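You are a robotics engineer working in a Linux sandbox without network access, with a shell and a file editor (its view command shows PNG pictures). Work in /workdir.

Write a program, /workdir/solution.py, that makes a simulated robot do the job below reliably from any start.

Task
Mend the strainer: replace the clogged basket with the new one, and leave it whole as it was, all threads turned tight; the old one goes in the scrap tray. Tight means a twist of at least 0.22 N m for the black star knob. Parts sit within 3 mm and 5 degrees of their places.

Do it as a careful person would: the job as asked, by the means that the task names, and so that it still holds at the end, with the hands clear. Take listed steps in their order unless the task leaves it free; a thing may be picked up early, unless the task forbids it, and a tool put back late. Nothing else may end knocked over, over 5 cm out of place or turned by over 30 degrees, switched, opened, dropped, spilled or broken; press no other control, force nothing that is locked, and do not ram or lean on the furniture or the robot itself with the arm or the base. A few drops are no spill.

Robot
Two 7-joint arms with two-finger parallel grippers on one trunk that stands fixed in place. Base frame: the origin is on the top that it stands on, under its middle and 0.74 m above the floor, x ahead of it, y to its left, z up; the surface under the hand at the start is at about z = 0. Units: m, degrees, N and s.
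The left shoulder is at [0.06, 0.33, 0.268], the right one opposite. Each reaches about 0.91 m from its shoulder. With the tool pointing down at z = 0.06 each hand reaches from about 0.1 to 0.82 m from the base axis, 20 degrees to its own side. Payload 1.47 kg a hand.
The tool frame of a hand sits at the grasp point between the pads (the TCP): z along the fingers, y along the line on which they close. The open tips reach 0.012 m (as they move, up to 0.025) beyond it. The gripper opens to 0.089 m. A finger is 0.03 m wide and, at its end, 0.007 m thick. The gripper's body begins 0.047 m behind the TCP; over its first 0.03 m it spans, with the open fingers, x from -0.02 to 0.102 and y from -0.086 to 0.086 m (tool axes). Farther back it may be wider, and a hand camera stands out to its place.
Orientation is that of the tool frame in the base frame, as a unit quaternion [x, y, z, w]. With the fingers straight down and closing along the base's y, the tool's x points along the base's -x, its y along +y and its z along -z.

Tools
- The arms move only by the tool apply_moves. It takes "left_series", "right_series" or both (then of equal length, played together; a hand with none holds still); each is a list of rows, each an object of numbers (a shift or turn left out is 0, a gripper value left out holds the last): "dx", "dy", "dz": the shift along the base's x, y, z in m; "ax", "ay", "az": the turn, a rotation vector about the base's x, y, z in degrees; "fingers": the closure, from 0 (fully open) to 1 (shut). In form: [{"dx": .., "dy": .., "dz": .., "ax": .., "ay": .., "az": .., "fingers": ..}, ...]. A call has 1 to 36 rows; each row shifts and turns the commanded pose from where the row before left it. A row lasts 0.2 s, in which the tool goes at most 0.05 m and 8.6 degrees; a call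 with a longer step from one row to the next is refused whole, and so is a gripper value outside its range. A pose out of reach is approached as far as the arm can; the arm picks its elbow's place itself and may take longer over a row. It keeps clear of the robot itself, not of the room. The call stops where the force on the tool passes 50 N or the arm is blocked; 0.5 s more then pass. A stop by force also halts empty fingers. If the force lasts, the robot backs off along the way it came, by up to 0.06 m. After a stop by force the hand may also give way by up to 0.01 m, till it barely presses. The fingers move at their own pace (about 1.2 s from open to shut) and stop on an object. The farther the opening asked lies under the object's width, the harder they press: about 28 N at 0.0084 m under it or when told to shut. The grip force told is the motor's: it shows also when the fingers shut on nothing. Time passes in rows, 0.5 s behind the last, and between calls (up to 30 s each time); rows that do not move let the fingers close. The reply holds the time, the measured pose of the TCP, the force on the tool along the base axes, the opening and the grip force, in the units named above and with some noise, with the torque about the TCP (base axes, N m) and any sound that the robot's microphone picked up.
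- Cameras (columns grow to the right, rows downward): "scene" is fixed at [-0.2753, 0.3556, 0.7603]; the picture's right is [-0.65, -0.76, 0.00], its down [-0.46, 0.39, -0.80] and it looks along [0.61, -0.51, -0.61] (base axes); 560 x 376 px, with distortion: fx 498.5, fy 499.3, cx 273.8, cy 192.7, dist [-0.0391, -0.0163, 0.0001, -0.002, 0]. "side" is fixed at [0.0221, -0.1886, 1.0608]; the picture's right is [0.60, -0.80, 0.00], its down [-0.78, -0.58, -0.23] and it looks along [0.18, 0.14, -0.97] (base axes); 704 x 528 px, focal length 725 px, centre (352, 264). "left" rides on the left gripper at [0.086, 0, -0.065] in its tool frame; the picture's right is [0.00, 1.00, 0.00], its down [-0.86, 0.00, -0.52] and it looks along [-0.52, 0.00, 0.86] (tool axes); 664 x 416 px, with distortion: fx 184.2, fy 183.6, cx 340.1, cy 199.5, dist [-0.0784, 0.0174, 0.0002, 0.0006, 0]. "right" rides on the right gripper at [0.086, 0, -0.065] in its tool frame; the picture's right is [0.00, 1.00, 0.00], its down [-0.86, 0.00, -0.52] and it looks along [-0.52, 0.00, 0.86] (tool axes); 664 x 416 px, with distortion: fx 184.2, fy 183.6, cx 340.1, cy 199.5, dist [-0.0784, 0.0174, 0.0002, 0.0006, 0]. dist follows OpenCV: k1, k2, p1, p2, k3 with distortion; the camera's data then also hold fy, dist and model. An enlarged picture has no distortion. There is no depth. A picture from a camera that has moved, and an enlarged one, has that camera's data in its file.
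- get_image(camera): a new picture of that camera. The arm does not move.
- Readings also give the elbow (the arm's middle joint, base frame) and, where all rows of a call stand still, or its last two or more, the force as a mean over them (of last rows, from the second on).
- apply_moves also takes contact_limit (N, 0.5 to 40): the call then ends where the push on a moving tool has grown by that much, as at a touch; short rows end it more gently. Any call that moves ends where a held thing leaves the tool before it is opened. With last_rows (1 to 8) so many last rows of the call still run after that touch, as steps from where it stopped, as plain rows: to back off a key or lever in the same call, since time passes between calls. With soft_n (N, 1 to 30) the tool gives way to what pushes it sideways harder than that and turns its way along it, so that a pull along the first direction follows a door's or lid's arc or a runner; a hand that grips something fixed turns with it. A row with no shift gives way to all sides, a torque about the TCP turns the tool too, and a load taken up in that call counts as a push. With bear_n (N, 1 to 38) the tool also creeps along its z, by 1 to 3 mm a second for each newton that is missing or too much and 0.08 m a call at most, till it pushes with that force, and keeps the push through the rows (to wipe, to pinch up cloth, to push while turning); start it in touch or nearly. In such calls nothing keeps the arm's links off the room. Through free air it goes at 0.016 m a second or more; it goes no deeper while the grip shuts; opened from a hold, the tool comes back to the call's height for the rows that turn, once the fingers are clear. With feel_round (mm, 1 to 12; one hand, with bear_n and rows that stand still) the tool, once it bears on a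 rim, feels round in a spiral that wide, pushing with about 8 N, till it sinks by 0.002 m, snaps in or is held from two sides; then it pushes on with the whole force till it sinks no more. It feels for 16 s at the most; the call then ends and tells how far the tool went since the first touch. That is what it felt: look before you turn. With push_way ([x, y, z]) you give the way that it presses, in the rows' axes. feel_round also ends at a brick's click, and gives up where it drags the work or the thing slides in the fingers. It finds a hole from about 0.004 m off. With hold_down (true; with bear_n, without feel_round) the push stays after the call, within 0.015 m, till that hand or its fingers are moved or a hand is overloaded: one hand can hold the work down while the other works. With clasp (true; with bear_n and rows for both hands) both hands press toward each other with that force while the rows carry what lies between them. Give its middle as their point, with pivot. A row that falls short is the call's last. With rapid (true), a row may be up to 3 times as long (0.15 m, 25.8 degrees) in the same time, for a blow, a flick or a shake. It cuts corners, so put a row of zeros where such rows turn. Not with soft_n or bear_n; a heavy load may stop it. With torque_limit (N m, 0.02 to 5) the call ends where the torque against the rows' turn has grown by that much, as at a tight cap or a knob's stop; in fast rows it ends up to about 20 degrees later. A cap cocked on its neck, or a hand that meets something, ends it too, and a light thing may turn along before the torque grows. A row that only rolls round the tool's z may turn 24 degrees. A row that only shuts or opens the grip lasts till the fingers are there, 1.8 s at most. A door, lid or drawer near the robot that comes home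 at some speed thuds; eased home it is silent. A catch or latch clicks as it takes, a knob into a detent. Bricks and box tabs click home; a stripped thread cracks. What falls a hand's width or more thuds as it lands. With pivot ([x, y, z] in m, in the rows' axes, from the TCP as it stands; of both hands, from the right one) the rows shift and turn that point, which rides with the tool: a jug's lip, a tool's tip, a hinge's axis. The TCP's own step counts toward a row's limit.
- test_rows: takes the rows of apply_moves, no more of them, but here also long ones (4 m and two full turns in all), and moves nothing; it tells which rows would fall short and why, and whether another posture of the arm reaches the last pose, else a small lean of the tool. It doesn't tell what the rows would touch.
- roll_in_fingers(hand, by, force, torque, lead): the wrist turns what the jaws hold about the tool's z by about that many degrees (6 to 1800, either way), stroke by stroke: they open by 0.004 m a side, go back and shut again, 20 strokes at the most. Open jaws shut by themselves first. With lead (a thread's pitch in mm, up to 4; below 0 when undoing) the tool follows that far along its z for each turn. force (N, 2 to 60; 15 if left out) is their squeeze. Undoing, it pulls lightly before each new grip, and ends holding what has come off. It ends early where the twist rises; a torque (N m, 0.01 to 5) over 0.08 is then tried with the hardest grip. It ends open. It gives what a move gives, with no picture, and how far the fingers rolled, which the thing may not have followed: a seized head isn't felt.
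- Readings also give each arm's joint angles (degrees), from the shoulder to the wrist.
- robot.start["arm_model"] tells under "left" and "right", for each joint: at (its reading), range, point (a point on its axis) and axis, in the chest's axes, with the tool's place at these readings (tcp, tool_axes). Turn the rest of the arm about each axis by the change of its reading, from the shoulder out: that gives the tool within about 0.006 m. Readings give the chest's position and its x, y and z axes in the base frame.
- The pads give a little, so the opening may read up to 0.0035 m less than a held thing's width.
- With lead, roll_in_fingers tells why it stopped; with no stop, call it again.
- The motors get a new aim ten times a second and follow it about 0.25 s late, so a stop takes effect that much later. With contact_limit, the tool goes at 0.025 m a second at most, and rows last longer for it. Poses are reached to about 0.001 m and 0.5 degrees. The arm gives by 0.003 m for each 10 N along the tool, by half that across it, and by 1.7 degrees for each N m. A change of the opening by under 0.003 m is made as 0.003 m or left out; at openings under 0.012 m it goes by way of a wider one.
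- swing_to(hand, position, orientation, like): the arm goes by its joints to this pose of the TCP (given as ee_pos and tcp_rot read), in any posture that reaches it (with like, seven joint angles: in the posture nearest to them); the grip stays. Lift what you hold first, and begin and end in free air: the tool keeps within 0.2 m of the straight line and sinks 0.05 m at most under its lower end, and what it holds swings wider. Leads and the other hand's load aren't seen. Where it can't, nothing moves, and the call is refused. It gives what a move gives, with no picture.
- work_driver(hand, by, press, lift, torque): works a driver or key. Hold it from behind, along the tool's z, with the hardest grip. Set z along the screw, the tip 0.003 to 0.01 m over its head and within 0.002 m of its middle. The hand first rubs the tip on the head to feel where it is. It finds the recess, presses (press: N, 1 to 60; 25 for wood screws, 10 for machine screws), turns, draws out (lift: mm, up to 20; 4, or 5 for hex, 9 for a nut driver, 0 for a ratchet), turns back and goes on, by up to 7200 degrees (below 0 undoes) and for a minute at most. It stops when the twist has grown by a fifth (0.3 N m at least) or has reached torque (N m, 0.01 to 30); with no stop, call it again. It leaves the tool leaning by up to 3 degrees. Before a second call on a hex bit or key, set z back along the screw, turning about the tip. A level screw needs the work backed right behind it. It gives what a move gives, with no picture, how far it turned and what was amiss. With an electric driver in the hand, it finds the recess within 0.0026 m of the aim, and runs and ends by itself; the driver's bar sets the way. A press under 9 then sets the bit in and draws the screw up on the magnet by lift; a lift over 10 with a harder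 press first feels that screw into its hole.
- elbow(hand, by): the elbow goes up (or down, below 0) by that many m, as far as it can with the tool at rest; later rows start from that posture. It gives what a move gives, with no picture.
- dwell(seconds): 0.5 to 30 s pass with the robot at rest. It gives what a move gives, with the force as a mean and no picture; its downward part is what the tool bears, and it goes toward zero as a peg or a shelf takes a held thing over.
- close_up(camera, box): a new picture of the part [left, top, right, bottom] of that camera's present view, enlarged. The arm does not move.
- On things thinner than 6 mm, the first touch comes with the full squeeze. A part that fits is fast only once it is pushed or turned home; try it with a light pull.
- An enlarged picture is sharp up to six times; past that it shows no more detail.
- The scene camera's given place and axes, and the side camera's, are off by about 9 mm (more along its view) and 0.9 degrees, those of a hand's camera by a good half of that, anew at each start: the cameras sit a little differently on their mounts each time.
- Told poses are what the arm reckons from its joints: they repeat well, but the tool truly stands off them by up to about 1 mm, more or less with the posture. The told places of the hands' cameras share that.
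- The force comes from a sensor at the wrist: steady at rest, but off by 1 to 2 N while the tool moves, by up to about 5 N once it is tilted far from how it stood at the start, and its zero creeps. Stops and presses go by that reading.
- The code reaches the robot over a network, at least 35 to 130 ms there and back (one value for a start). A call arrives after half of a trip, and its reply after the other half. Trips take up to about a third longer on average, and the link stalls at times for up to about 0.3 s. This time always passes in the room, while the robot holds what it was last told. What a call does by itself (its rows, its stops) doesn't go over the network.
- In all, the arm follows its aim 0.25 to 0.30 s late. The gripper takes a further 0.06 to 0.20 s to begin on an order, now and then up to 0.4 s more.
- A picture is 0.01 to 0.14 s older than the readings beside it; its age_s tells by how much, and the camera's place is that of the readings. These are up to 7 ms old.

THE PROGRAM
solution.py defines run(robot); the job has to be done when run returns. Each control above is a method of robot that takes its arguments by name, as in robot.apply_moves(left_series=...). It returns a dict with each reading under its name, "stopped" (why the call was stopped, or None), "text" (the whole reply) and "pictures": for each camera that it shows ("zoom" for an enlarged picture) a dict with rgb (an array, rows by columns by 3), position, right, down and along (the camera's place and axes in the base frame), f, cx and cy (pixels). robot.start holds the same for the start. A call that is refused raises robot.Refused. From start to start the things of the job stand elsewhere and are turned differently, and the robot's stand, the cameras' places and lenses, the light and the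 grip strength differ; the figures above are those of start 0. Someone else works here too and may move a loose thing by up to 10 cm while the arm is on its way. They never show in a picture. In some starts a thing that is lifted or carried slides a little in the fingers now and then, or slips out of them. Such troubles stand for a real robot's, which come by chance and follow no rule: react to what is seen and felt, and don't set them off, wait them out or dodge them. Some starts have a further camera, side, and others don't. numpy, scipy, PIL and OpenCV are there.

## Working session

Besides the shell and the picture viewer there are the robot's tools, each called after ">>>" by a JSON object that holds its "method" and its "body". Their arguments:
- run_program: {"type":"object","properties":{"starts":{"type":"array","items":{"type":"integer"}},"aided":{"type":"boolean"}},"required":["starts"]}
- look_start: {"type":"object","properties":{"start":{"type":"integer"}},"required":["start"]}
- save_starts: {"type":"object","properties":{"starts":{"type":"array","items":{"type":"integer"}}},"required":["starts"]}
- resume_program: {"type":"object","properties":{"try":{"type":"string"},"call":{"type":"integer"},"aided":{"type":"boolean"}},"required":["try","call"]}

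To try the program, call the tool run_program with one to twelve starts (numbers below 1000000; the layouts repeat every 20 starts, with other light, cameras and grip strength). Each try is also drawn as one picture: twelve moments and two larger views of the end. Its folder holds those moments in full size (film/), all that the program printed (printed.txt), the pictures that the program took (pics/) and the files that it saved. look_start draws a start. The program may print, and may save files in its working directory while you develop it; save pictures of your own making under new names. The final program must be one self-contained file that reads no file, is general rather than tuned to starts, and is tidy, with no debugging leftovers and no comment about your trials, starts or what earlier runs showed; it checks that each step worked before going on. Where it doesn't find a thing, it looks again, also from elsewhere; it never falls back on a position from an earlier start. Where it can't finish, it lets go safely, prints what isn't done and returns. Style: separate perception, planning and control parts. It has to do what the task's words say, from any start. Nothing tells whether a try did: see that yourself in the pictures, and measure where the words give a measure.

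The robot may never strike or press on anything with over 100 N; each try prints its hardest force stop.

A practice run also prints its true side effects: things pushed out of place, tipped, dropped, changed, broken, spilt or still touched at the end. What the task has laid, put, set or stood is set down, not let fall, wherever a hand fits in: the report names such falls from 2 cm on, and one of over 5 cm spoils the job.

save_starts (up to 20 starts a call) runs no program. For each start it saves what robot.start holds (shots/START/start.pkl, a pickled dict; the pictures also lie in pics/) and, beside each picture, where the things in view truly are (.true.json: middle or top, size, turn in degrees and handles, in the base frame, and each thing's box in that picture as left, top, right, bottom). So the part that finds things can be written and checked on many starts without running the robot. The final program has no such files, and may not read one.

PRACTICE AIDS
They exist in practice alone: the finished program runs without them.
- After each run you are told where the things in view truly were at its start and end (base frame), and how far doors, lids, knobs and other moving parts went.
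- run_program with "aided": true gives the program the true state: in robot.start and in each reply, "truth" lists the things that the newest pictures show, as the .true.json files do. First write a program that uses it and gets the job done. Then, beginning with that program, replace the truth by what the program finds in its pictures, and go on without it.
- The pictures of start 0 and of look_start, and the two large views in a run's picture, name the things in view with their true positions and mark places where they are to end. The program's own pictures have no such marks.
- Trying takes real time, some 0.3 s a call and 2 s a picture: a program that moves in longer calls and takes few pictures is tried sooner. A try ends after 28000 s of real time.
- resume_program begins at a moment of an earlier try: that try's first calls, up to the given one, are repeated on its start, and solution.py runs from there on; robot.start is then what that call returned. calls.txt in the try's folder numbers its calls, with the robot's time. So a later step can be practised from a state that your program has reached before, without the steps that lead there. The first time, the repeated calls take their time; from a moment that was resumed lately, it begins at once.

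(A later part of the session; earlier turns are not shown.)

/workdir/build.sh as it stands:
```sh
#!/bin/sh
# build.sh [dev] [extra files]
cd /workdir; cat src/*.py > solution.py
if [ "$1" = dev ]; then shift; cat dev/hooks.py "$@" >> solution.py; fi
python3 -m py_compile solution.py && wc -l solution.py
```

```bash
cd /workdir; cat src/2d_find.py src/2e_measure.py
```

```text
# ----------------------------------------------------------------------------------------------
# Perception: the table, and finding things on it
# ----------------------------------------------------------------------------------------------

LEAST_PATCH, FULL_PATCH = 0.0008, 0.004


def lattice(*axes):
    return np.stack(np.meshgrid(*axes, indexing='ij'), axis=-1).reshape(-1, len(axes)).astype(float)


def steps(reach, step):
    count = round(reach / step)
    return np.arange(-count, count + 1) * step


def ring_round(site):
    return np.array([site.p + radius * toward(a) for radius in (0.13, 0.17, 0.21) for a in range(0, 360, 6)])


def warmth(colours):
    return np.log((colours[..., 0] + 1e-3) / (colours[..., 2] + 1e-3))


def table_colour(views, site):
    """The colour that the table round the strainer has in these views of one camera.

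    The leaflet's card may be nearly as grey, but is warmer.
    """
    ring = ring_round(site)
    samples = np.vstack([view.read(view.rgb, view.project(ring[view.shows(ring)])[:, None], np.arange(3))
                         for view in views])
    if not len(samples):
        return None
    warmths = warmth(samples)
    typical = max(warmths, key=lambda value: np.sum(np.abs(warmths - value) < 0.025) * (1 - 4 * value))
    alike = samples[np.abs(warmths - typical) < 0.03]
    return np.median(alike[:, 1]) * alike.sum(axis=0) / alike[:, 1].sum()


def table_pixels(view, seeds):
    """The pixels of bare table: smooth grey that hangs together with that at the seeds."""
    brightness = view.shades.mean(axis=2)
    smooth = view.slopes[..., 0] < np.maximum(3.2 * view.grain, 0.014) ** 2
    plain = (view.shades.max(axis=2) < 1.16 * view.shades.min(axis=2)) & (cv2.blur(warmth(view.shades), (5, 5)) < 0.04)
    alike = (smooth & plain & (brightness > 0.45) & (brightness < 1.4)).astype(np.uint8)
    _, regions = cv2.connectedComponents(cv2.morphologyEx(alike, cv2.MORPH_OPEN, np.ones((4, 4))), connectivity=4)
    hits = np.bincount(view.read(regions, view.project(seeds[view.shows(seeds)])), minlength=1)
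    table = [region for region in np.flatnonzero(hits >= 4)
             if region and 0.7 < np.median(brightness[regions == region]) < 1.2]
    return cv2.morphologyEx(np.isin(regions, table).astype(np.uint8), cv2.MORPH_CLOSE, np.ones((7, 7))) > 0


class Ground:
    """An upper bound on the height of whatever stands on the table, apart from the known things.

    Space through which a camera saw the table is empty, and so is all above it.
    The tool poses on the way to which the hand met something are kept as bumps.
    """
    CELL = 0.005
    CORNER = np.array([-0.35, -0.85])
    SIZE = (300, 340)
    LEVELS = np.arange(20) * 0.014

    def __init__(self, views, site, known):
        spots = self.CORNER + lattice(*[np.arange(0, n, 2) + 1 for n in self.SIZE]) * self.CELL
        points = np.dstack([spots[:, None].repeat(len(self.LEVELS), 1), self.LEVELS + np.zeros((len(spots), 1))])
        seeds = ring_round(site)
        empty = np.any([view.read(table_pixels(view, seeds), view.project(points)) for view in views], axis=0)
        heights = np.cumprod(~empty, axis=1).sum(axis=1) * self.LEVELS[1]
        self.height = np.kron(heights.reshape(self.SIZE[0] // 2, -1), np.ones((2, 2)))
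        self.bumps = []
        self.clear(known)

    def bare_from(self, spots, eye):
        """Whether the table was bare at each spot, with nothing standing between it and the eye."""
        rays = spots[:, None] + np.linspace(0, 0.9, 24)[:, None] * (eye - spots)[:, None]
        return np.all(self.height[self.cells(rays)] <= rays[..., 2], axis=1)

    def clear(self, known):
        covered = ndimage.binary_fill_holes(self.relief(known) > 0)
        self.height[ndimage.distance_transform_edt(~covered) * self.CELL < 0.025] = 0
        self.height = ndimage.grey_opening(self.height, 5)

    def block(self, shape, pose):
        self.height = np.maximum(self.height, self.relief([(shape, pose)]))

    def cells(self, points):
        index = np.floor((np.asarray(points)[..., :2] - self.CORNER) / self.CELL).astype(int)
        return tuple(np.moveaxis(np.clip(index, 0, np.array(self.SIZE) - 1), -1, 0))

    def relief(self, things):
        """The height map of these (shape, pose) pairs alone."""
        relief = np.zeros(self.SIZE)
        for shape, pose in things:
            for solid in shape.solids:
                points = pose(solid.edges[:, :3])
                hull = cv2.convexHull(np.column_stack(self.cells(points)[::-1]).astype(np.int32))
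                relief = np.maximum(relief, cv2.fillConvexPoly(np.zeros(self.SIZE), hull, points[:, 2].max()))
        return relief


def resting(shape, rotation):
    """The pose in which the shape, so turned, lies on the table with its middle over the origin."""
    position = -rotation @ shape.middle
    position[2] = -(shape.edges[:, :3] @ rotation[2]).min()
    return Pose(position, rotation)


@cache
def rests(kind, step, fallen):
    """The ways in which a thing stands on the table, and if asked those in which it lies after a fall."""
    shape = shape_of(kind)
    period = {'knob': 60, 'bar': 180, 'tray': 180, 'strainer': 180}.get(kind, 10)
    return [resting(shape, turn(yaw * UP) @ turn([0, tilt, 0]) @ turn(30 * UP * (0 < tilt < 180)))
            for tilt in (0, *FALLEN_TILTS.get(kind, ()) * fallen)
            for yaw in (range(0, 360, step) if tilt % 180 else range(0, period, 10))]


def search_resolution(shape):
    return float(np.clip(shape.reach / 18, 0.0012, 0.004))


def best_fit(fits):
    return max(fits, key=lambda fit: fit[0])


def best_first(fits):
    return sorted(fits, key=lambda fit: -fit[0])


def best_of(shape, pose, views, shifts, others, count=80):
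    """The best mean likeness in the views among these shifts, and the pose that has it."""
    scores = np.mean([likeness(shape, pose, view, shifts, others, count) for view in views], axis=0)
    return scores.max(), pose.shifted(shifts[scores.argmax()])


def best_shift(shape, pose, views, reach, others=()):
    step = 1.6 * search_resolution(shape)
    return best_of(shape, pose, views, lattice(steps(reach, step), steps(reach, step), [0]), others)


def promising(kind, marks, view):
    """Whether the picture has the thing's telling colour at each of these points."""
    colour = MARKS[kind][0]
    marked = view.colours[..., colour] > 0.4
    if colour in (GREY, MESH):
        marked &= view.slopes[..., 0] > (3 * view.grain) ** 2
    distance = ndimage.distance_transform_edt(~ndimage.binary_opening(marked, np.ones((2, 2))))
    depth = view.camera.inverse()(marks)[:, 2]
    return view.read(distance, view.project(marks)) * depth / view.focal[0] < MARKS[kind][2]


def distinct(shape, found, count):
    """The best few of these (likeness, pose) pairs that differ from one another."""
    kept = []
    for _, pose in best_first(found)[:200]:
        if len(kept) < count and all(level_distance(pose(shape.middle), other(shape.middle)) > 0.02
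                                     or pose.axis @ other.axis < 0.9 for other in kept):
            kept.append(pose)
    return kept


def candidates(kind, views, centre, reach, others=()):
    """Where the pictures may show the thing standing on the table: (likeness, pose), the best first."""
    shape = shape_of(kind)
    cells = centre * (1 - UP) + lattice(steps(reach, 0.03), steps(reach, 0.03), [0])
    cells = cells[np.linalg.norm(cells[:, :2] - centre[:2], axis=1) < reach + 0.02]
    marks = cells + MARKS[kind][1] * UP
    shown = np.array([view.shows(marks, others) for view in views])
    views = [view.coarse(view.camera.p * (1 - UP) + marks[0] * UP, search_resolution(shape)) for view in views]
    votes = shown & np.array([promising(kind, marks, view) for view in views])
    votes &= 2 * votes.sum(axis=0) >= shown.sum(axis=0)
    nearness = np.array([1 / np.linalg.norm(marks - view.camera.p, axis=1) for view in views]) * votes
    found = [best_shift(shape, pose.shifted(cells[i]), [views[k]], 0.016, others)
             for i in range(len(cells)) for k in np.argsort(-nearness[:, i])[:2] if votes[k, i]
             for pose in rests(kind, 10, fallen=False)]
    ranked = []
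    for pose in distinct(shape, found, 10):
        scores = [best_shift(shape, pose, [view], 0.008, others)[0] for view in views
                  if view.shows(pose(shape.middle)[None], others)[0]]
        ranked.append((sum(scores) / (len(scores) + 0.2), pose))
    return best_first(ranked)


def newcomers(view, ground, known, centre, reach):
    """The spots where the picture shows many sharp edges though the table was bare, the likeliest first."""
    offsets, eye = steps(reach, ground.CELL), view.camera.p
    spots = centre * (1 - UP) + lattice(offsets, offsets, [0])
    bare = (ground.bare_from(spots, eye) & view.shows(spots, known)).reshape(len(offsets), -1)
    pixel = view.camera.inverse()(spots)[:, 2] / view.focal[0] * np.linalg.norm(eye - spots, axis=1) / eye[2]
    clear = ndimage.distance_transform_edt(bare).ravel() * ground.CELL > 0.004 + 3 * pixel
    slopes = view.read(ndimage.maximum_filter(view.slopes[..., 0], 3), view.project(spots))
    sharp = clear * ramp(np.sqrt(slopes), 0.035, 0.08) * ground.CELL ** 2
    labels, count = ndimage.label(ndimage.binary_dilation(sharp.reshape(bare.shape) > 0, iterations=3))
    patches = [sharp * (labels.ravel() == label) for label in range(1, count + 1)]
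    found = [(patch.sum(), patch @ spots / patch.sum()) for patch in patches if patch.sum() > LEAST_PATCH]
    return [spot for _, spot in best_first(
        (min(area, FULL_PATCH) / (1 + (level_distance(spot, centre) / 0.15) ** 2), spot) for area, spot in found)]


def calibrate(views, site, parts):
    """Sets the mount of the camera that took these views; gives the strainer's likeness and pose."""
    shape, lens = strainer_shape(parts), views[0].lens
    coarse = [view.coarse(site(shape.middle), 0.0015) for view in views]
    shifts = lattice(*[steps(0.021, 0.003)] * 3)
    trials = [(turned, [likeness(shape, turned, view, shifts, count=120) for view in coarse])
              for turned in (site @ upright([0, 0, 0], yaw) for yaw in steps(10, 2.5))]
    site, scores = max(trials, key=lambda trial: np.max(trial[1], axis=1).sum())
    seen = shifts[np.argmax(scores, axis=1)]
    causes = np.vstack([np.column_stack([np.eye(3)[:, :2], -view.camera.R]) for view in views])
    guess = np.linalg.lstsq(causes, seen.ravel(), rcond=0.05)[0]
    site, lens.mount = site.shifted([guess[0], guess[1], 0]), lens.mount @ Pose(guess[2:])

    def moved(unknowns):
        return site @ upright([unknowns[6], unknowns[7], 0], unknowns[8])

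    unknowns = fit_edges(shape, views, lambda values, view: (moved(values), nudged(view.camera, values[:6])),
                         np.array([0.004] * 3 + [0.5] * 3 + [0.004, 0.004, 4]),
                         (0.005, 0.004, 0.003, 0.002, 0.0015, 0.001, 0.001), count=500)
    lens.mount = nudged(lens.mount, unknowns[:6])
    site = moved(unknowns)
    return np.mean([likeness(shape, site, view, NO_SHIFT, count=200) for view in views]), site


# ----------------------------------------------------------------------------------------------
# Perception: measuring a thing from near by
# ----------------------------------------------------------------------------------------------

FIT_SPANS = (0.003, 0.002, 0.0015, 0.001, 0.001)
DARK_MOUTH, SMOOTH_FLOOR = 0.33, 0.026


def fitted(shape, pose, views, frame, doubts, others):
    """The likeness and the pose after a fit in which the thing may shift and turn in a frame."""
    def moved(change):
        return nudged(frame, change) @ frame.inverse() @ pose

    change = fit_edges(shape, views, lambda values, view: (moved(values), view.camera), np.array(doubts),
                       FIT_SPANS, others)
    views = [view.coarse(frame.p, 0.0005) for view in views]
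    return best_of(shape, moved(change), views, NO_SHIFT, others, 300)


def measure_resting(kind, pose, views, others, reach, askew=False):
    """The likeness and the true pose of a thing that lies about as posed; if asked, it may sit askew."""
    shape = shape_of(kind)
    frame = Pose(pose(shape.middle))
    level = pose.tilt < 5 or pose.tilt > 175
    yaws = [0] if level and kind in ROUND_KINDS else steps(30 if level else 12, 6)
    coarse = [view.coarse(frame.p, search_resolution(shape) * 0.7) for view in views]
    pose = best_fit(best_shift(shape, frame @ upright(0 * UP, yaw) @ frame.inverse() @ pose, coarse, reach, others)
                    for yaw in yaws)[1]
    shifts = lattice(steps(reach, 0.0008), steps(reach, 0.0008), [0])
    pose = best_of(shape, pose, [view.coarse(frame.p, 0.0008) for view in views], shifts, others, 400)[1]
    rise, tilt = (0.003, 6) if askew else (3e-4, 0.01) if level else (0.001, 4)
    return fitted(shape, pose, views, Pose(pose(shape.middle)), [0.004, 0.004, rise, tilt, tilt, 6], others)


def overlaps(shape, pose, others):
    """Whether the shape would take up room that other things are known to fill."""
    points = pose(shape.faces[spread(shape.faces[:, 7], 100)[0], :3])
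    return any(other.contains(place.inverse()(points)).mean() > 0.12 for other, place in others)


def boss_end_on(fit, views, others):
    """A lying bell fits nearly as well either way round, so its boss alone decides."""
    body, boss = (Shape(solid) for solid in shape_of('bell').solids)
    reverse = measure_resting('bell', fit[1] @ Pose(0.088 * UP, turn([0, 180, 0])), views, others, 0.012)
    views = [view.coarse(fit[1].p, 0.0008) for view in views]
    return max(fit, reverse, key=lambda way: best_shift(boss, way[1], views, 0.006, [(body, way[1]), *others])[0])


def identify(kind, spot, reach, views, others):
    """The likeness and the pose of a thing that stands or lies within reach of a spot on its floor.

    Of poses that fit alike, the one that accounts for more of the edges is taken.
    """
    shape = shape_of(kind)

    def merit(fit):
        return (fit[0] - 0.25) * sum(shape.apparent_length(fit[1].inverse()(view.camera.p)) for view in views)

    coarse = [view.coarse(spot, search_resolution(shape) * 0.7) for view in views]
    found = [best_shift(shape, pose.shifted(spot), coarse, reach, others) for pose in rests(kind, 15, fallen=True)]
    found = [fit for fit in found if not overlaps(shape, fit[1], others)]
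    fits = [measure_resting(kind, pose, views, others, shape.reach / 4) for pose in distinct(shape, found, 5)]
    fit = max((fit for fit in fits if not overlaps(shape, fit[1], others)), key=merit, default=(0, Pose(spot)))
    return (fit[0], boss_end_on(fit, views, others)[1]) if kind == 'bell' and fit[1].tilt > 45 else fit


def identify_seated(kind, seat, views, others):
    """The likeness and the pose of a part that has fallen back into its seat, or nearly."""
    fits = [measure_resting(kind, seat, views, others, 0.002)]
    if fits[0][0] < 0.5:
        fits += [measure_resting(kind, seat.raised(height), views, others, 0.012, askew=True)
                 for height in (0, 0.007, 0.014, 0.024)]
    return best_fit(fits)


def measure_held(kind, held, view, others):
    """The likeness and the true pose (tool frame) of a thing that may have slid in the fingers.

    Of the poses that fit about equally well, the one that has slid and tipped the least is taken.
    """
    shape, tool = shape_of(kind), view.tool
    frame = tool @ Pose([0, 0, PAD_MIDDLE])
    coarse = view.coarse(tool.p, 0.0007)
    slides = lattice([0], [0], np.arange(-0.02, 0.008, 0.0007))
    fits = []
    for pitches, shifts, spare, weight in (([0], NO_SHIFT, 1, 1.0), ([0], slides, 1, 0.95),
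                                           (steps(18, 3), slides, 6, 0.85)):
        trials = []
        for pitch, spin in product(pitches, steps(30, 10)[1:] if kind == 'knob' else [0]):
            pose = frame @ Pose(R=turn([0, pitch, 0])) @ frame.inverse() @ tool @ held @ upright(0 * UP, spin)
            scores = likeness(shape, pose, coarse, shifts, others, 160) * (1 - abs(pitch) / 150)
            trials.append((scores.max(), pose.shifted(shifts[scores.argmax()])))
        doubts = [0.001, 5e-4, 0.002, 0.3, 0.4 * spare, 3 if kind == 'knob' else 0.5]
        score, pose = fitted(shape, best_fit(trials)[1], [view], frame, doubts, others)
        fits.append((weight * score, score, tool.inverse() @ pose))
    return best_fit(fits)[1:]


def hollowness(end, view, others):
    """Above 0 where a basket's end looks open, below 0 where it looks closed, and 0 where it can't be seen.

    The mouth of a lying basket is dark; that of a standing one shows the edge of its floor.
    """
    spots = lattice(steps(0.017, 0.001), steps(0.017, 0.001), [0])
    spots = spots[np.linalg.norm(spots, axis=1) < 0.017]
    spots = spots[view.shows(end(spots), others)]
    if len(spots) < 450 or end.axis @ unit(view.camera.p - end.p) < 0.25:
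        return 0.0
    view = view.coarse(end.p, 0.0005)
    pixels = view.project(end(spots))
    if end.tilt > 45:
        return DARK_MOUTH - np.percentile(view.read(view.shades.max(axis=2), pixels), 15)
    tones = view.read(view.tones.mean(axis=2), pixels)
    shading = np.column_stack([spots[:, 0] ** i * spots[:, 1] ** j for i in range(3) for j in range(3 - i)])
    return np.std(tones - shading @ np.linalg.lstsq(shading, tones, rcond=None)[0]) - SMOOTH_FLOOR


class Scene:
    """What is known of the workplace: the strainer's site, the parts' poses and the ground.

    felt_home has the parts that the hand has felt go all the way down into their seats,
    and holds has the tool poses in which each part was taken or let go.
    """

    def __init__(self, site):
        self.ground = None
        self.poses, self.felt_home, self.holds = {}, set(), defaultdict(list)
        self.set_site(site)

    def set_site(self, site):
        self.site = site
        self.poses.update({part: self.seat(part) for part in (OLD_BASKET, PLUG, BELL, BAR, *KNOBS)})

    def seat(self, part):
        return self.site @ Pose(part.seat)

    def seated(self, part):
        pose, seat = self.poses[part], self.seat(part)
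        return level_distance(pose.p, seat.p) < 0.0045 and abs(pose.p[2] - seat.p[2]) < 0.0025 and pose.tilt < 4

    def on_strainer(self, part):
        x, y, z = self.site.inverse()(self.poses[part].p)
        return abs(x) < 0.1 and abs(y) < 0.06 and z > 0.025 and self.poses[part].tilt < 20

    def showing(self):
        """The parts that are to be seen on the strainer."""
        mounted = [part for part in self.poses if self.on_strainer(part)]
        return tuple(part for part in mounted if BELL not in mounted or part in (BELL, BAR, *KNOBS))

    def things(self, *but, strainer=True):
        """(shape, pose) pairs of all that is known, but for these parts."""
        parts = [part for part in self.poses if part not in but and (strainer or not self.on_strainer(part))]
        return [(strainer_shape(()), self.site)] * strainer + [
            (shape_of('tray walls' if part is TRAY else part.kind), self.poses[part]) for part in parts]

    def over_tray(self, points, margin=0.0):
        offsets = np.abs(self.poses[TRAY].inverse()(points)[..., :2])
        return np.all(offsets < np.array(TRAY_SIZE[:2]) / 2 + margin, axis=-1)

    def hiding_places(self):
        """(spot, reach) for the floors other than the table's on which a part may have landed."""
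        return [(self.site(BASE_SIZE[2] * UP), BASE_SIZE[0] / 2)] + [
            (pose(TRAY_FLOOR * UP), TRAY_SIZE[0] / 2) for part, pose in self.poses.items() if part is TRAY]
```

```bash
cd /workdir; cat src/2a_shapes.py src/2b_models.py src/2c_views.py
```

```text
# ----------------------------------------------------------------------------------------------
# Perception: what the things look like
# ----------------------------------------------------------------------------------------------

ANY, HOLE, BLACK, GREY, BRIGHT, SMOOTH, MESH, BROWN, RED, YELLOW, BLUE = range(11)
SAMPLE_STEP = 0.008
CIRCLE = np.array([toward(angle) for angle in range(0, 360, 10)])


def subdivide(corners):
    """Points along a polyline, with the number of the stretch that each but the last begins."""
    points, stretches = [], []
    for i, (a, b) in enumerate(zip(corners[:-1], corners[1:])):
        count = int(np.ceil(np.linalg.norm(b - a) / SAMPLE_STEP))
        points += [a + (b - a) * k / count for k in range(count)]
        stretches += [i] * count
    return np.array(points + [corners[-1]]), np.array(stretches)


def unit(vectors):
    return vectors / np.maximum(np.linalg.norm(vectors, axis=-1, keepdims=True), 1e-12)


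class Solid:
    """A convex body: an outline swept along a profile of (radius, z, colour from there on).

    It holds samples of its faces and of the edges between them, and its bounding planes.
    """

    def __init__(self, profile, at, outline=CIRCLE):
        levels, stretches = subdivide(np.array([row[:2] for row in profile]))
        grid = at(levels[:, :1, None] * outline + levels[:, 1:, None] * UP)
        beside = np.roll(grid, -1, axis=1)
        spans = np.cross(beside[1:] - grid[:-1], grid[1:] - beside[:-1]) / 2
        normals = unit(spans)
        middles = (grid[1:] + grid[:-1] + beside[1:] + beside[:-1]) / 4
        colours = np.array([profile[i][2] for i in stretches])[:, None] + np.zeros(len(outline), int)
        self.faces = np.dstack([middles, normals, colours, np.linalg.norm(spans, axis=-1)]).reshape(-1, 8)
        rings = np.dstack([(grid + beside)[1:-1] / 2, (beside - grid)[1:-1], normals[:-1], normals[1:],
                           (colours[:-1] != colours[1:]) & (np.minimum(colours[:-1], colours[1:]) <= HOLE)])
        ribs = np.dstack([(grid[1:] + grid[:-1]) / 2, grid[1:] - grid[:-1], normals,
                          np.roll(normals, 1, axis=1), 0 * colours])
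        self.edges = np.vstack([rings.reshape(-1, 13), ribs.reshape(-1, 13)])
        bend = np.sum(self.edges[:, 6:9] * self.edges[:, 9:12], axis=1)
        self.edges[bend < np.cos(np.radians(40)), 12] = 1
        self.edges = self.edges[(bend < 0.9999) | (self.edges[:, 12] > 0)]
        planes = np.dstack([normals, np.sum(normals * middles, axis=-1)]).reshape(-1, 4)
        self.planes = planes[np.unique(planes.round(5), axis=0, return_index=True)[1]]

    def hides(self, points, eye):
        """Whether the body stands between each point and the eye."""
        normals, offsets = self.planes[:, :3], self.planes[:, 3] - 2e-4
        outside = points @ normals.T - offsets
        change = normals @ eye - offsets - outside
        crossing = -outside / np.where(np.abs(change) < 1e-12, 1e-12, change)
        enters = np.where(change < 0, crossing, 0).max(axis=1)
        leaves = np.where(change >= 0, crossing, 1).min(axis=1)
        return enters < leaves


def drum(radius, low, high, colour, at=Pose()):
    return Solid([(0, low, colour), (radius, low, colour), (radius, high, colour), (0, high)], at)


def block(length, width, low, high, colour, at=Pose()):
    corners = np.array([(1, -1, 0), (1, 1, 0), (-1, 1, 0), (-1, -1, 0), (1, -1, 0)]) * [length / 2, width / 2, 0]
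    half = min(length, width) / 2
    profile = [(0, low, colour), (half, low, colour), (half, high, colour), (0, high)]
    return Solid(profile, at, subdivide(corners)[0][:-1] / half)


def ball_round(points):
    middle = (points.min(axis=0) + points.max(axis=0)) / 2
    return middle, np.linalg.norm(points - middle, axis=1).max()


class Shape:
    """A thing made of solids."""

    def __init__(self, *solids):
        self.solids = solids
        self.edges = np.vstack([solid.edges for solid in solids])
        self.faces = np.vstack([solid.faces for solid in solids])
        self.middle, self.reach = ball_round(self.edges[:, :3])
        self.centres, self.radii = map(np.array, zip(*[ball_round(solid.edges[:, :3]) for solid in solids]))

    def hides(self, points, eye):
        offsets = self.centres - eye
        near = np.sum(offsets ** 2, axis=1) - (unit(points - eye) @ offsets.T) ** 2 < (self.radii + 0.001) ** 2
        hidden = np.zeros(len(points), bool)
        for i in np.flatnonzero(near.any(axis=0)):
            hidden[near[:, i]] |= self.solids[i].hides(points[near[:, i]], eye)
        return hidden

    def contains(self, points):
        return np.any([np.all(points @ solid.planes[:, :3].T < solid.planes[:, 3] - 0.001, axis=1)
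                       for solid in self.solids], axis=0)

    def facing_edges(self, eye):
        sight = eye - self.edges[:, :3]
        one = np.sum(sight * self.edges[:, 6:9], axis=1) > 0
        other = np.sum(sight * self.edges[:, 9:12], axis=1) > 0
        return self.edges[(one != other) | (one & (self.edges[:, 12] > 0))]

    def apparent_length(self, eye):
        """The length of all the edges that the eye sees, as it sees them."""
        edges = self.facing_edges(eye)
        edges = edges[~self.hides(edges[:, :3], eye)]
        return np.linalg.norm(np.cross(edges[:, 3:6], unit(eye - edges[:, :3])), axis=1).sum()

    def visible_edges(self, eye, count):
        """About so many points, evenly spread on the edges that the eye sees, with directions."""
        edges = self.facing_edges(eye)
        chosen, within = spread(np.linalg.norm(edges[:, 3:6], axis=1) ** 0.5, 2 * count)
        points = edges[chosen, :3] + within[:, None] * edges[chosen, 3:6]
        seen = np.flatnonzero(~self.hides(points, eye))
        seen = seen[spread(np.ones(len(seen)), min(count, len(seen)))[0]]
        return points[seen], unit(edges[chosen[seen], 3:6])

    def visible_faces(self, eye, count):
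        """About so many points on the coloured faces that the eye sees, their colours, and their share of its sight."""
        facing = np.sum(unit(eye - self.faces[:, :3]) * self.faces[:, 3:6], axis=1)
        areas = self.faces[:, 7] * facing * (facing > 0.3)
        coloured = areas * (self.faces[:, 6] > HOLE)
        faces = self.faces[spread(coloured, 2 * count)[0]]
        faces = faces[~self.hides(faces[:, :3], eye)]
        return faces[:, :3], faces[:, 6].astype(int), coloured.sum() / (areas.sum() + 1e-9)


def spread(sizes, count):
    """Even steps through a row of pieces: the piece each falls in, and where (-0.5 to 0.5)."""
    ends = np.cumsum(sizes)
    if len(ends) == 0 or ends[-1] == 0:
        return np.zeros(0, int), np.zeros(0)
    marks = (np.arange(count) + 0.5) * ends[-1] / count
    pieces = np.searchsorted(ends, marks)
    return pieces, 0.5 - (ends[pieces] - marks) / sizes[pieces]


def knob_solids(at):
    core = [(0, 0.009, BLACK), (0.01456, 0.009, BLACK), (0.01456, 0.022, BLACK), (0.00423, 0.022, HOLE), (0, 0.022)]
    hub = [(0, 0, HOLE), (0.00423, 0, BRIGHT), (0.0113, 0, BRIGHT), (0.0113, 0.009, ANY), (0, 0.009)]
    lobes = [drum(0.0055, 0.009, 0.021, BLACK, at @ Pose(0.01315 * toward(a))) for a in range(0, 360, 60)]
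    return [Solid(hub, at), Solid(core, at), *lobes]


def bar_solids(at):
    holes = [drum(0.0048, -1e-4, 0.0121, HOLE, at @ Pose([x, 0, 0])) for x in (-STUD_OFFSET, STUD_OFFSET)]
    return [block(0.1677, 0.030, 0, 0.012, YELLOW, at), *holes]


def bell_solids(at):
    body = [(0, 0, HOLE), (0.032, 0, GREY), (0.036, 0, GREY), (0.036, 0.080, GREY), (0.0336, 0.0874, ANY), (0, 0.0888)]
    return [Solid(body, at), drum(0.0131, 0.0883, 0.108, GREY, at)]


def plug_solids(at):
    handle = [(0, 0.015, RED), (0.0079, 0.015, RED), (0.0079, 0.0332, RED), (0.0073, 0.0345, RED),
              (0.0061, 0.035, RED), (0, 0.035)]
    return [drum(0.0186, 0, 0.013, BLACK, at), drum(0.0227, 0.013, 0.0177, GREY, at), Solid(handle, at)]


def basket_solids(at, wall, bottom):
    return [Solid([(0, 0, bottom), (0.023, 0, bottom), (0.023, 0.008, wall), (0.023, 0.072, ANY),
                   (0.021, 0.072, HOLE), (0, 0.072)], at)]


def base_solids():
    solids = [block(*BASE_SIZE[:2], 0, BASE_SIZE[2], BLUE), drum(0.0393, 0.008, 0.044, ANY)]
    for side in (-1, 1):
        stud = Pose([side * STUD_OFFSET, 0, 0])
        solids += [drum(0.0074, 0.008, 0.152, ANY, stud), drum(0.004, 0.152, STUD_TOP, ANY, stud),
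                   drum(0.0105, 0.039, 0.068, ANY, Pose([0, 0, 0.025], turn([90 * side, 0, 0]))),
                   *[drum(0.00575, 0.008, 0.014, ANY, Pose([side * 0.0782, y, 0])) for y in (-0.041, 0.041)]]
    return solids


SOLIDS = {'knob': knob_solids, 'bar': bar_solids, 'bell': bell_solids, 'plug': plug_solids,
          'old basket': partial(basket_solids, wall=BROWN, bottom=BROWN),
          'new basket': partial(basket_solids, wall=MESH, bottom=SMOOTH)}

# A thing's telling colour, the height at which it shows, and how far off it may be seen in a search.
MARKS = {'knob': (BLACK, 0.015, 0.02), 'bar': (YELLOW, 0.006, 0.012), 'bell': (GREY, 0.09, 0.03),
         'plug': (RED, 0.02, 0.03), 'old basket': (BROWN, 0.04, 0.02), 'new basket': (MESH, 0.06, 0.025),
         'tray': (RED, 0.02, 0.002), 'strainer': (YELLOW, 0.164, 0.012)}


@cache
def shape_of(kind):
    if kind == 'tray':
        return Shape(block(*TRAY_SIZE[:2], 0, TRAY_SIZE[2], RED))
    if kind == 'tray walls':
        length, width, height = TRAY_SIZE
        return Shape(block(length, width, -0.001, TRAY_FLOOR, RED),
                     *[block(0.006, span, 0, height, RED, upright((across / 2 - 0.003) * toward(angle), angle))
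                       for angle, (across, span) in zip(range(0, 360, 90), [(length, width), (width, length)] * 2)])
    if kind == 'strainer':
        return Shape(base_solids()[0], bar_solids(Pose(BAR.seat))[0], drum(0.036, 0.008, 0.13, ANY),
                     *[drum(0.017, 0.173, 0.186, BLACK, Pose(knob.seat * (1 - UP))) for knob in KNOBS])
    return Shape(*SOLIDS[kind](Pose()))


@cache
def strainer_shape(parts):
    """The strainer's base with these parts in their seats."""
    return Shape(*base_solids(), *[solid for part in parts for solid in SOLIDS[part.kind](Pose(part.seat))])


@cache
def hand_shape(gap):
    tip = finger_tip(gap)
    solids = [block(0.06, 0.19, -0.11, -0.044, ANY)]
    for side in (-1, 1):
        solids += [block(0.033, 0.013, -0.03, tip + 0.002, ANY, Pose([0, side * (gap / 2 + 0.006), 0])),
                   block(0.036, 0.04, -0.05, tip - 0.035, ANY, Pose([0, side * (gap / 2 + 0.022), 0]))]
    return Shape(*solids)


# ----------------------------------------------------------------------------------------------
# Perception: pictures, and matching shapes to them
# ----------------------------------------------------------------------------------------------

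EDGE_NOISE = 0.0015
UNSEEN_COLOUR = 0.6
NO_SHIFT = np.zeros((1, 3))


def ramp(value, low, high):
    return np.clip((value - low) / (high - low), 0, 1)


class Lens:
    """What is known of a hand camera: the error of its mount, and the table's colour in it."""

    def __init__(self):
        self.mount = Pose()
        self.table_colour = None


class View:
    """A picture from a hand camera, with the hand as it stood in it."""

    def __init__(self, picture, lens, tool, gap, shrink=1.0):
        self.source = (picture, lens, tool, gap)
        self.lens, self.tool = lens, tool
        self.hand = hand_shape(round(gap, 3))
        axes = np.column_stack([picture['right'], picture['down'], picture['along']])
        self.told = Pose(picture['position'], Rotation.from_matrix(axes).as_matrix())
        full = np.asarray(picture['rgb'], np.float32)
        self.size = np.round(np.array(full.shape[1::-1]) / shrink).astype(int)
        self.rgb = cv2.resize(full, self.size, interpolation=cv2.INTER_AREA)
        scale = self.size / np.array(full.shape[1::-1])
        self.focal = np.array([picture['f'], picture.get('fy', picture['f'])]) * scale
        self.centre = np.array([picture['cx'], picture['cy']]) * scale - 0.5
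        self.distortion = picture.get('dist', np.zeros(5))

    @property
    def camera(self):
        return self.told @ self.lens.mount

    def coarse(self, point, resolution):
        """The same view with pixels of at least that size (m) at the point."""
        return View(*self.source, shrink=max(1.0, resolution / self.pixel_size(point)))

    def pixel_size(self, point):
        return max(self.camera.inverse()(point)[2], 0.02) / self.focal[0]

    def project(self, points, camera=None):
        local = (camera or self.camera).inverse()(points)
        depth = np.maximum(local[..., 2], 1e-3)
        x, y = local[..., 0] / depth, local[..., 1] / depth
        k1, k2, p1, p2, k3 = self.distortion
        r2 = np.minimum(x * x + y * y, 6.0)
        gain = 1 + r2 * (k1 + r2 * (k2 + r2 * k3))
        bent = [x * gain + 2 * p1 * x * y + p2 * (r2 + 2 * x * x),
                y * gain + p1 * (r2 + 2 * y * y) + 2 * p2 * x * y]
        return np.stack(bent, axis=-1) * self.focal + self.centre

    def inside(self, pixels):
        return np.all((pixels >= 1) & (pixels <= self.size - 2), axis=-1)

    def read(self, image, pixels, *layer):
        """The image's values at these pixels; zero outside it."""
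        u, v = np.moveaxis(np.clip(np.rint(pixels), 0, self.size - 1).astype(int), -1, 0)
        return image[(v, u) + layer] * self.inside(pixels)

    def shows(self, points, others=()):
        """Whether each point is in the picture and hidden neither by the hand nor by others."""
        clear = self.inside(self.project(points))
        for shape, pose in [(self.hand, self.tool), *others]:
            into = pose.inverse()
            clear &= ~shape.hides(into(points), into(self.camera.p))
        return clear

    @cached_property
    def tones(self):
        """Logarithmic colour, in which an edge counts alike in light and in shade."""
        return np.log(cv2.GaussianBlur(self.rgb, (0, 0), 0.7) + 15)

    @cached_property
    def slopes(self):
        """The strength of the edge at each pixel, and its doubled direction scaled by that."""
        gx, gy = (cv2.Sobel(self.tones, cv2.CV_32F, *order) / 8 for order in ((1, 0), (0, 1)))
        xx, yy, xy = (np.mean(pair, axis=2) for pair in (gx * gx, gy * gy, gx * gy))
        return np.dstack([xx + yy, xx - yy, 2 * xy])

    @cached_property
    def grain(self):
        return max(np.sqrt(np.percentile(self.slopes[..., 0], 30)), 0.002)

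    @cached_property
    def edge_field(self):
        return cv2.GaussianBlur(self.slopes[..., 1:] / (self.slopes[..., :1] + (3 * self.grain) ** 2), (0, 0), 0.8)

    @cached_property
    def shades(self):
        """Colour relative to the table's."""
        table = self.lens.table_colour
        if table is None:
            table = np.median(self.rgb[:self.size[1] // 2], axis=(0, 1))
        return (cv2.GaussianBlur(self.rgb, (0, 0), 0.8) + 4) / (table + 4)

    @cached_property
    def colours(self):
        """For each colour, from 0 to 1, how well each pixel agrees with it."""
        r, g, b = np.moveaxis(self.shades, -1, 0)
        plain = ramp(self.shades.max(axis=2) / self.shades.min(axis=2), 1.55, 1.25)
        rough = np.sqrt(cv2.GaussianBlur(self.slopes[..., 0], (0, 0), 1.5)) / self.grain
        maps = {ANY: np.ones_like(r),
                HOLE: np.ones_like(r),
                BLACK: ramp((r + g + b) / 3, 0.8, 0.6) * ramp(np.maximum(b / r, r / g), 1.7, 1.4),
                GREY: plain * ramp(g, 0.3, 0.5),
                BRIGHT: plain * ramp(g, 0.5, 0.8),
                SMOOTH: ramp(rough, 8, 3),
                MESH: plain * ramp(rough, 1.5, 3.5),
                BROWN: ramp(r / b, 1.05, 1.3) * ramp(g, 0.95, 0.75),
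                RED: ramp(r / g, 1.25, 1.6),
                YELLOW: ramp(g / b, 1.3, 1.8) * ramp(r / g, 1.6, 1.35),
                BLUE: ramp(b / r, 1.2, 1.5)}
        return np.dstack([maps[colour] for colour in sorted(maps)])


def edge_samples(shape, pose, view, others, count):
    """The shape's edge points in sight (its own frame), and their normals in the picture."""
    points, directions = shape.visible_edges(pose.inverse()(view.camera.p), count)
    clear = view.shows(pose(points), others)
    points, directions = points[clear], directions[clear]
    along = unit(view.project(pose(points + 1e-4 * directions)) - view.project(pose(points)))
    return points, along[:, ::-1] * [1, -1]


def likeness(shape, pose, view, shifts, others=(), count=80):
    """How well the picture shows the shape at each shift from the pose: about 0 to 1."""
    points, normals = edge_samples(shape, pose, view, others, count)
    if len(points) < count / 4:
        return np.zeros(len(shifts))
    pixels = view.project(pose(points) + shifts[:, None])
    agreement = (view.read(view.edge_field, pixels, 0) * (normals[:, 0] ** 2 - normals[:, 1] ** 2)
                 + view.read(view.edge_field, pixels, 1) * 2 * normals[:, 0] * normals[:, 1])
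    edges = agreement.sum(axis=1) / max(len(points), 0.6 * count)
    spots, colours, share = shape.visible_faces(pose.inverse()(view.camera.p), count // 3)
    clear = view.shows(pose(spots), others)
    if not clear.any():
        return edges * UNSEEN_COLOUR
    pixels = view.project(pose(spots[clear]) + shifts[:, None])
    trust = ramp(share * clear.mean(), 0, 0.1)
    return edges * (trust * view.read(view.colours, pixels, colours[clear]).mean(axis=1) + (1 - trust) * UNSEEN_COLOUR)


def nearest_edges(view, pixels, normals, span):
    """Along each normal, the offset of the best edge within the span (pixels), and its weight."""
    steps = np.arange(-np.ceil(span) - 2, np.ceil(span) + 2.1, 0.5)
    lines = pixels[:, None] + steps[:, None] * normals[:, None]
    tones = 0
    for side in (-1.5, 0, 1.5):
        spots = (lines + side * normals[:, None, ::-1] * [1, -1]).astype(np.float32)
        tones = tones + cv2.remap(view.tones, spots, None, cv2.INTER_LINEAR, borderMode=cv2.BORDER_REPLICATE) / 3
    slope = np.sqrt(np.mean((tones[:, 2:] - tones[:, :-2]) ** 2, axis=2))
    before, here, after = slope[:, :-2], slope[:, 1:-1], slope[:, 2:]
    strength = here ** 2 / (here ** 2 + (3 * view.grain) ** 2)
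    merit = (here >= before) * (here > after) * strength * here ** 0.3 * np.exp(-(steps[2:-2] / span) ** 2)
    best = (np.arange(len(pixels)), merit.argmax(axis=1))
    peak = 0.25 * (after - before)[best] / np.maximum((2 * here - before - after)[best], 1e-9)
    return steps[2:-2][best[1]] + np.clip(peak, -0.25, 0.25), strength[best] * (merit[best] > 0)


def nudged(pose, change, centre=(0, 0, 0)):
    """The pose shifted by change[:3] and turned by change[3:] about a point, all in its own frame."""
    rotation = turn(change[3:])
    return pose @ Pose(change[:3] + centre - rotation @ centre, rotation)


def fit_edges(shape, views, posed, doubts, spans, others=(), count=240):
    """Finds the unknowns with which the shape's edges fall on those of the pictures.

    posed(unknowns, view) gives the poses of the shape and of the camera. The unknowns are
    expected to be zero within doubts. The edges are sought within the spans (m), one after another.
    """
    scaled = np.zeros(len(doubts))
    for span in spans:
        matches = []
        for view in views:
            pose, camera = posed(scaled * doubts, view)
            apparent = view.camera @ camera.inverse() @ pose
            points, normals = edge_samples(shape, apparent, view, others, count)
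            if len(points):
                size = view.pixel_size(apparent(shape.middle))
                pixels = view.project(apparent(points))
                offsets, weights = nearest_edges(view, pixels, normals, max(span / size, 1.5))
                matches.append((view, points, normals, pixels + offsets[:, None] * normals, weights, size))
        if not matches:
            break

        def misses(values):
            rows = []
            for view, points, normals, targets, _, size in matches:
                pose, camera = posed(values * doubts, view)
                rows.append(size * np.sum((view.project(pose(points), camera) - targets) * normals, axis=1))
            return np.concatenate(rows)

        for _ in range(3):
            miss = misses(scaled)
            slope = np.column_stack([misses(scaled + 1e-2 * step) - miss for step in np.eye(len(doubts))]) / 1e-2
            weights = np.concatenate([match[4] for match in matches]) / (1 + (2.5 * miss / span) ** 2) / EDGE_NOISE ** 2
            scaled -= np.linalg.solve(slope.T @ (slope * weights[:, None]) + np.eye(len(doubts)),
                                      slope.T @ (weights * miss) + scaled)
    return scaled * doubts
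```

```bash
cd /workdir; ./build.sh; grep -n 'truth\|open(\|pickle' solution.py | head; mkdir -p keep; cp solution.py keep/final_027.py
```

```text
2119 solution.py
```

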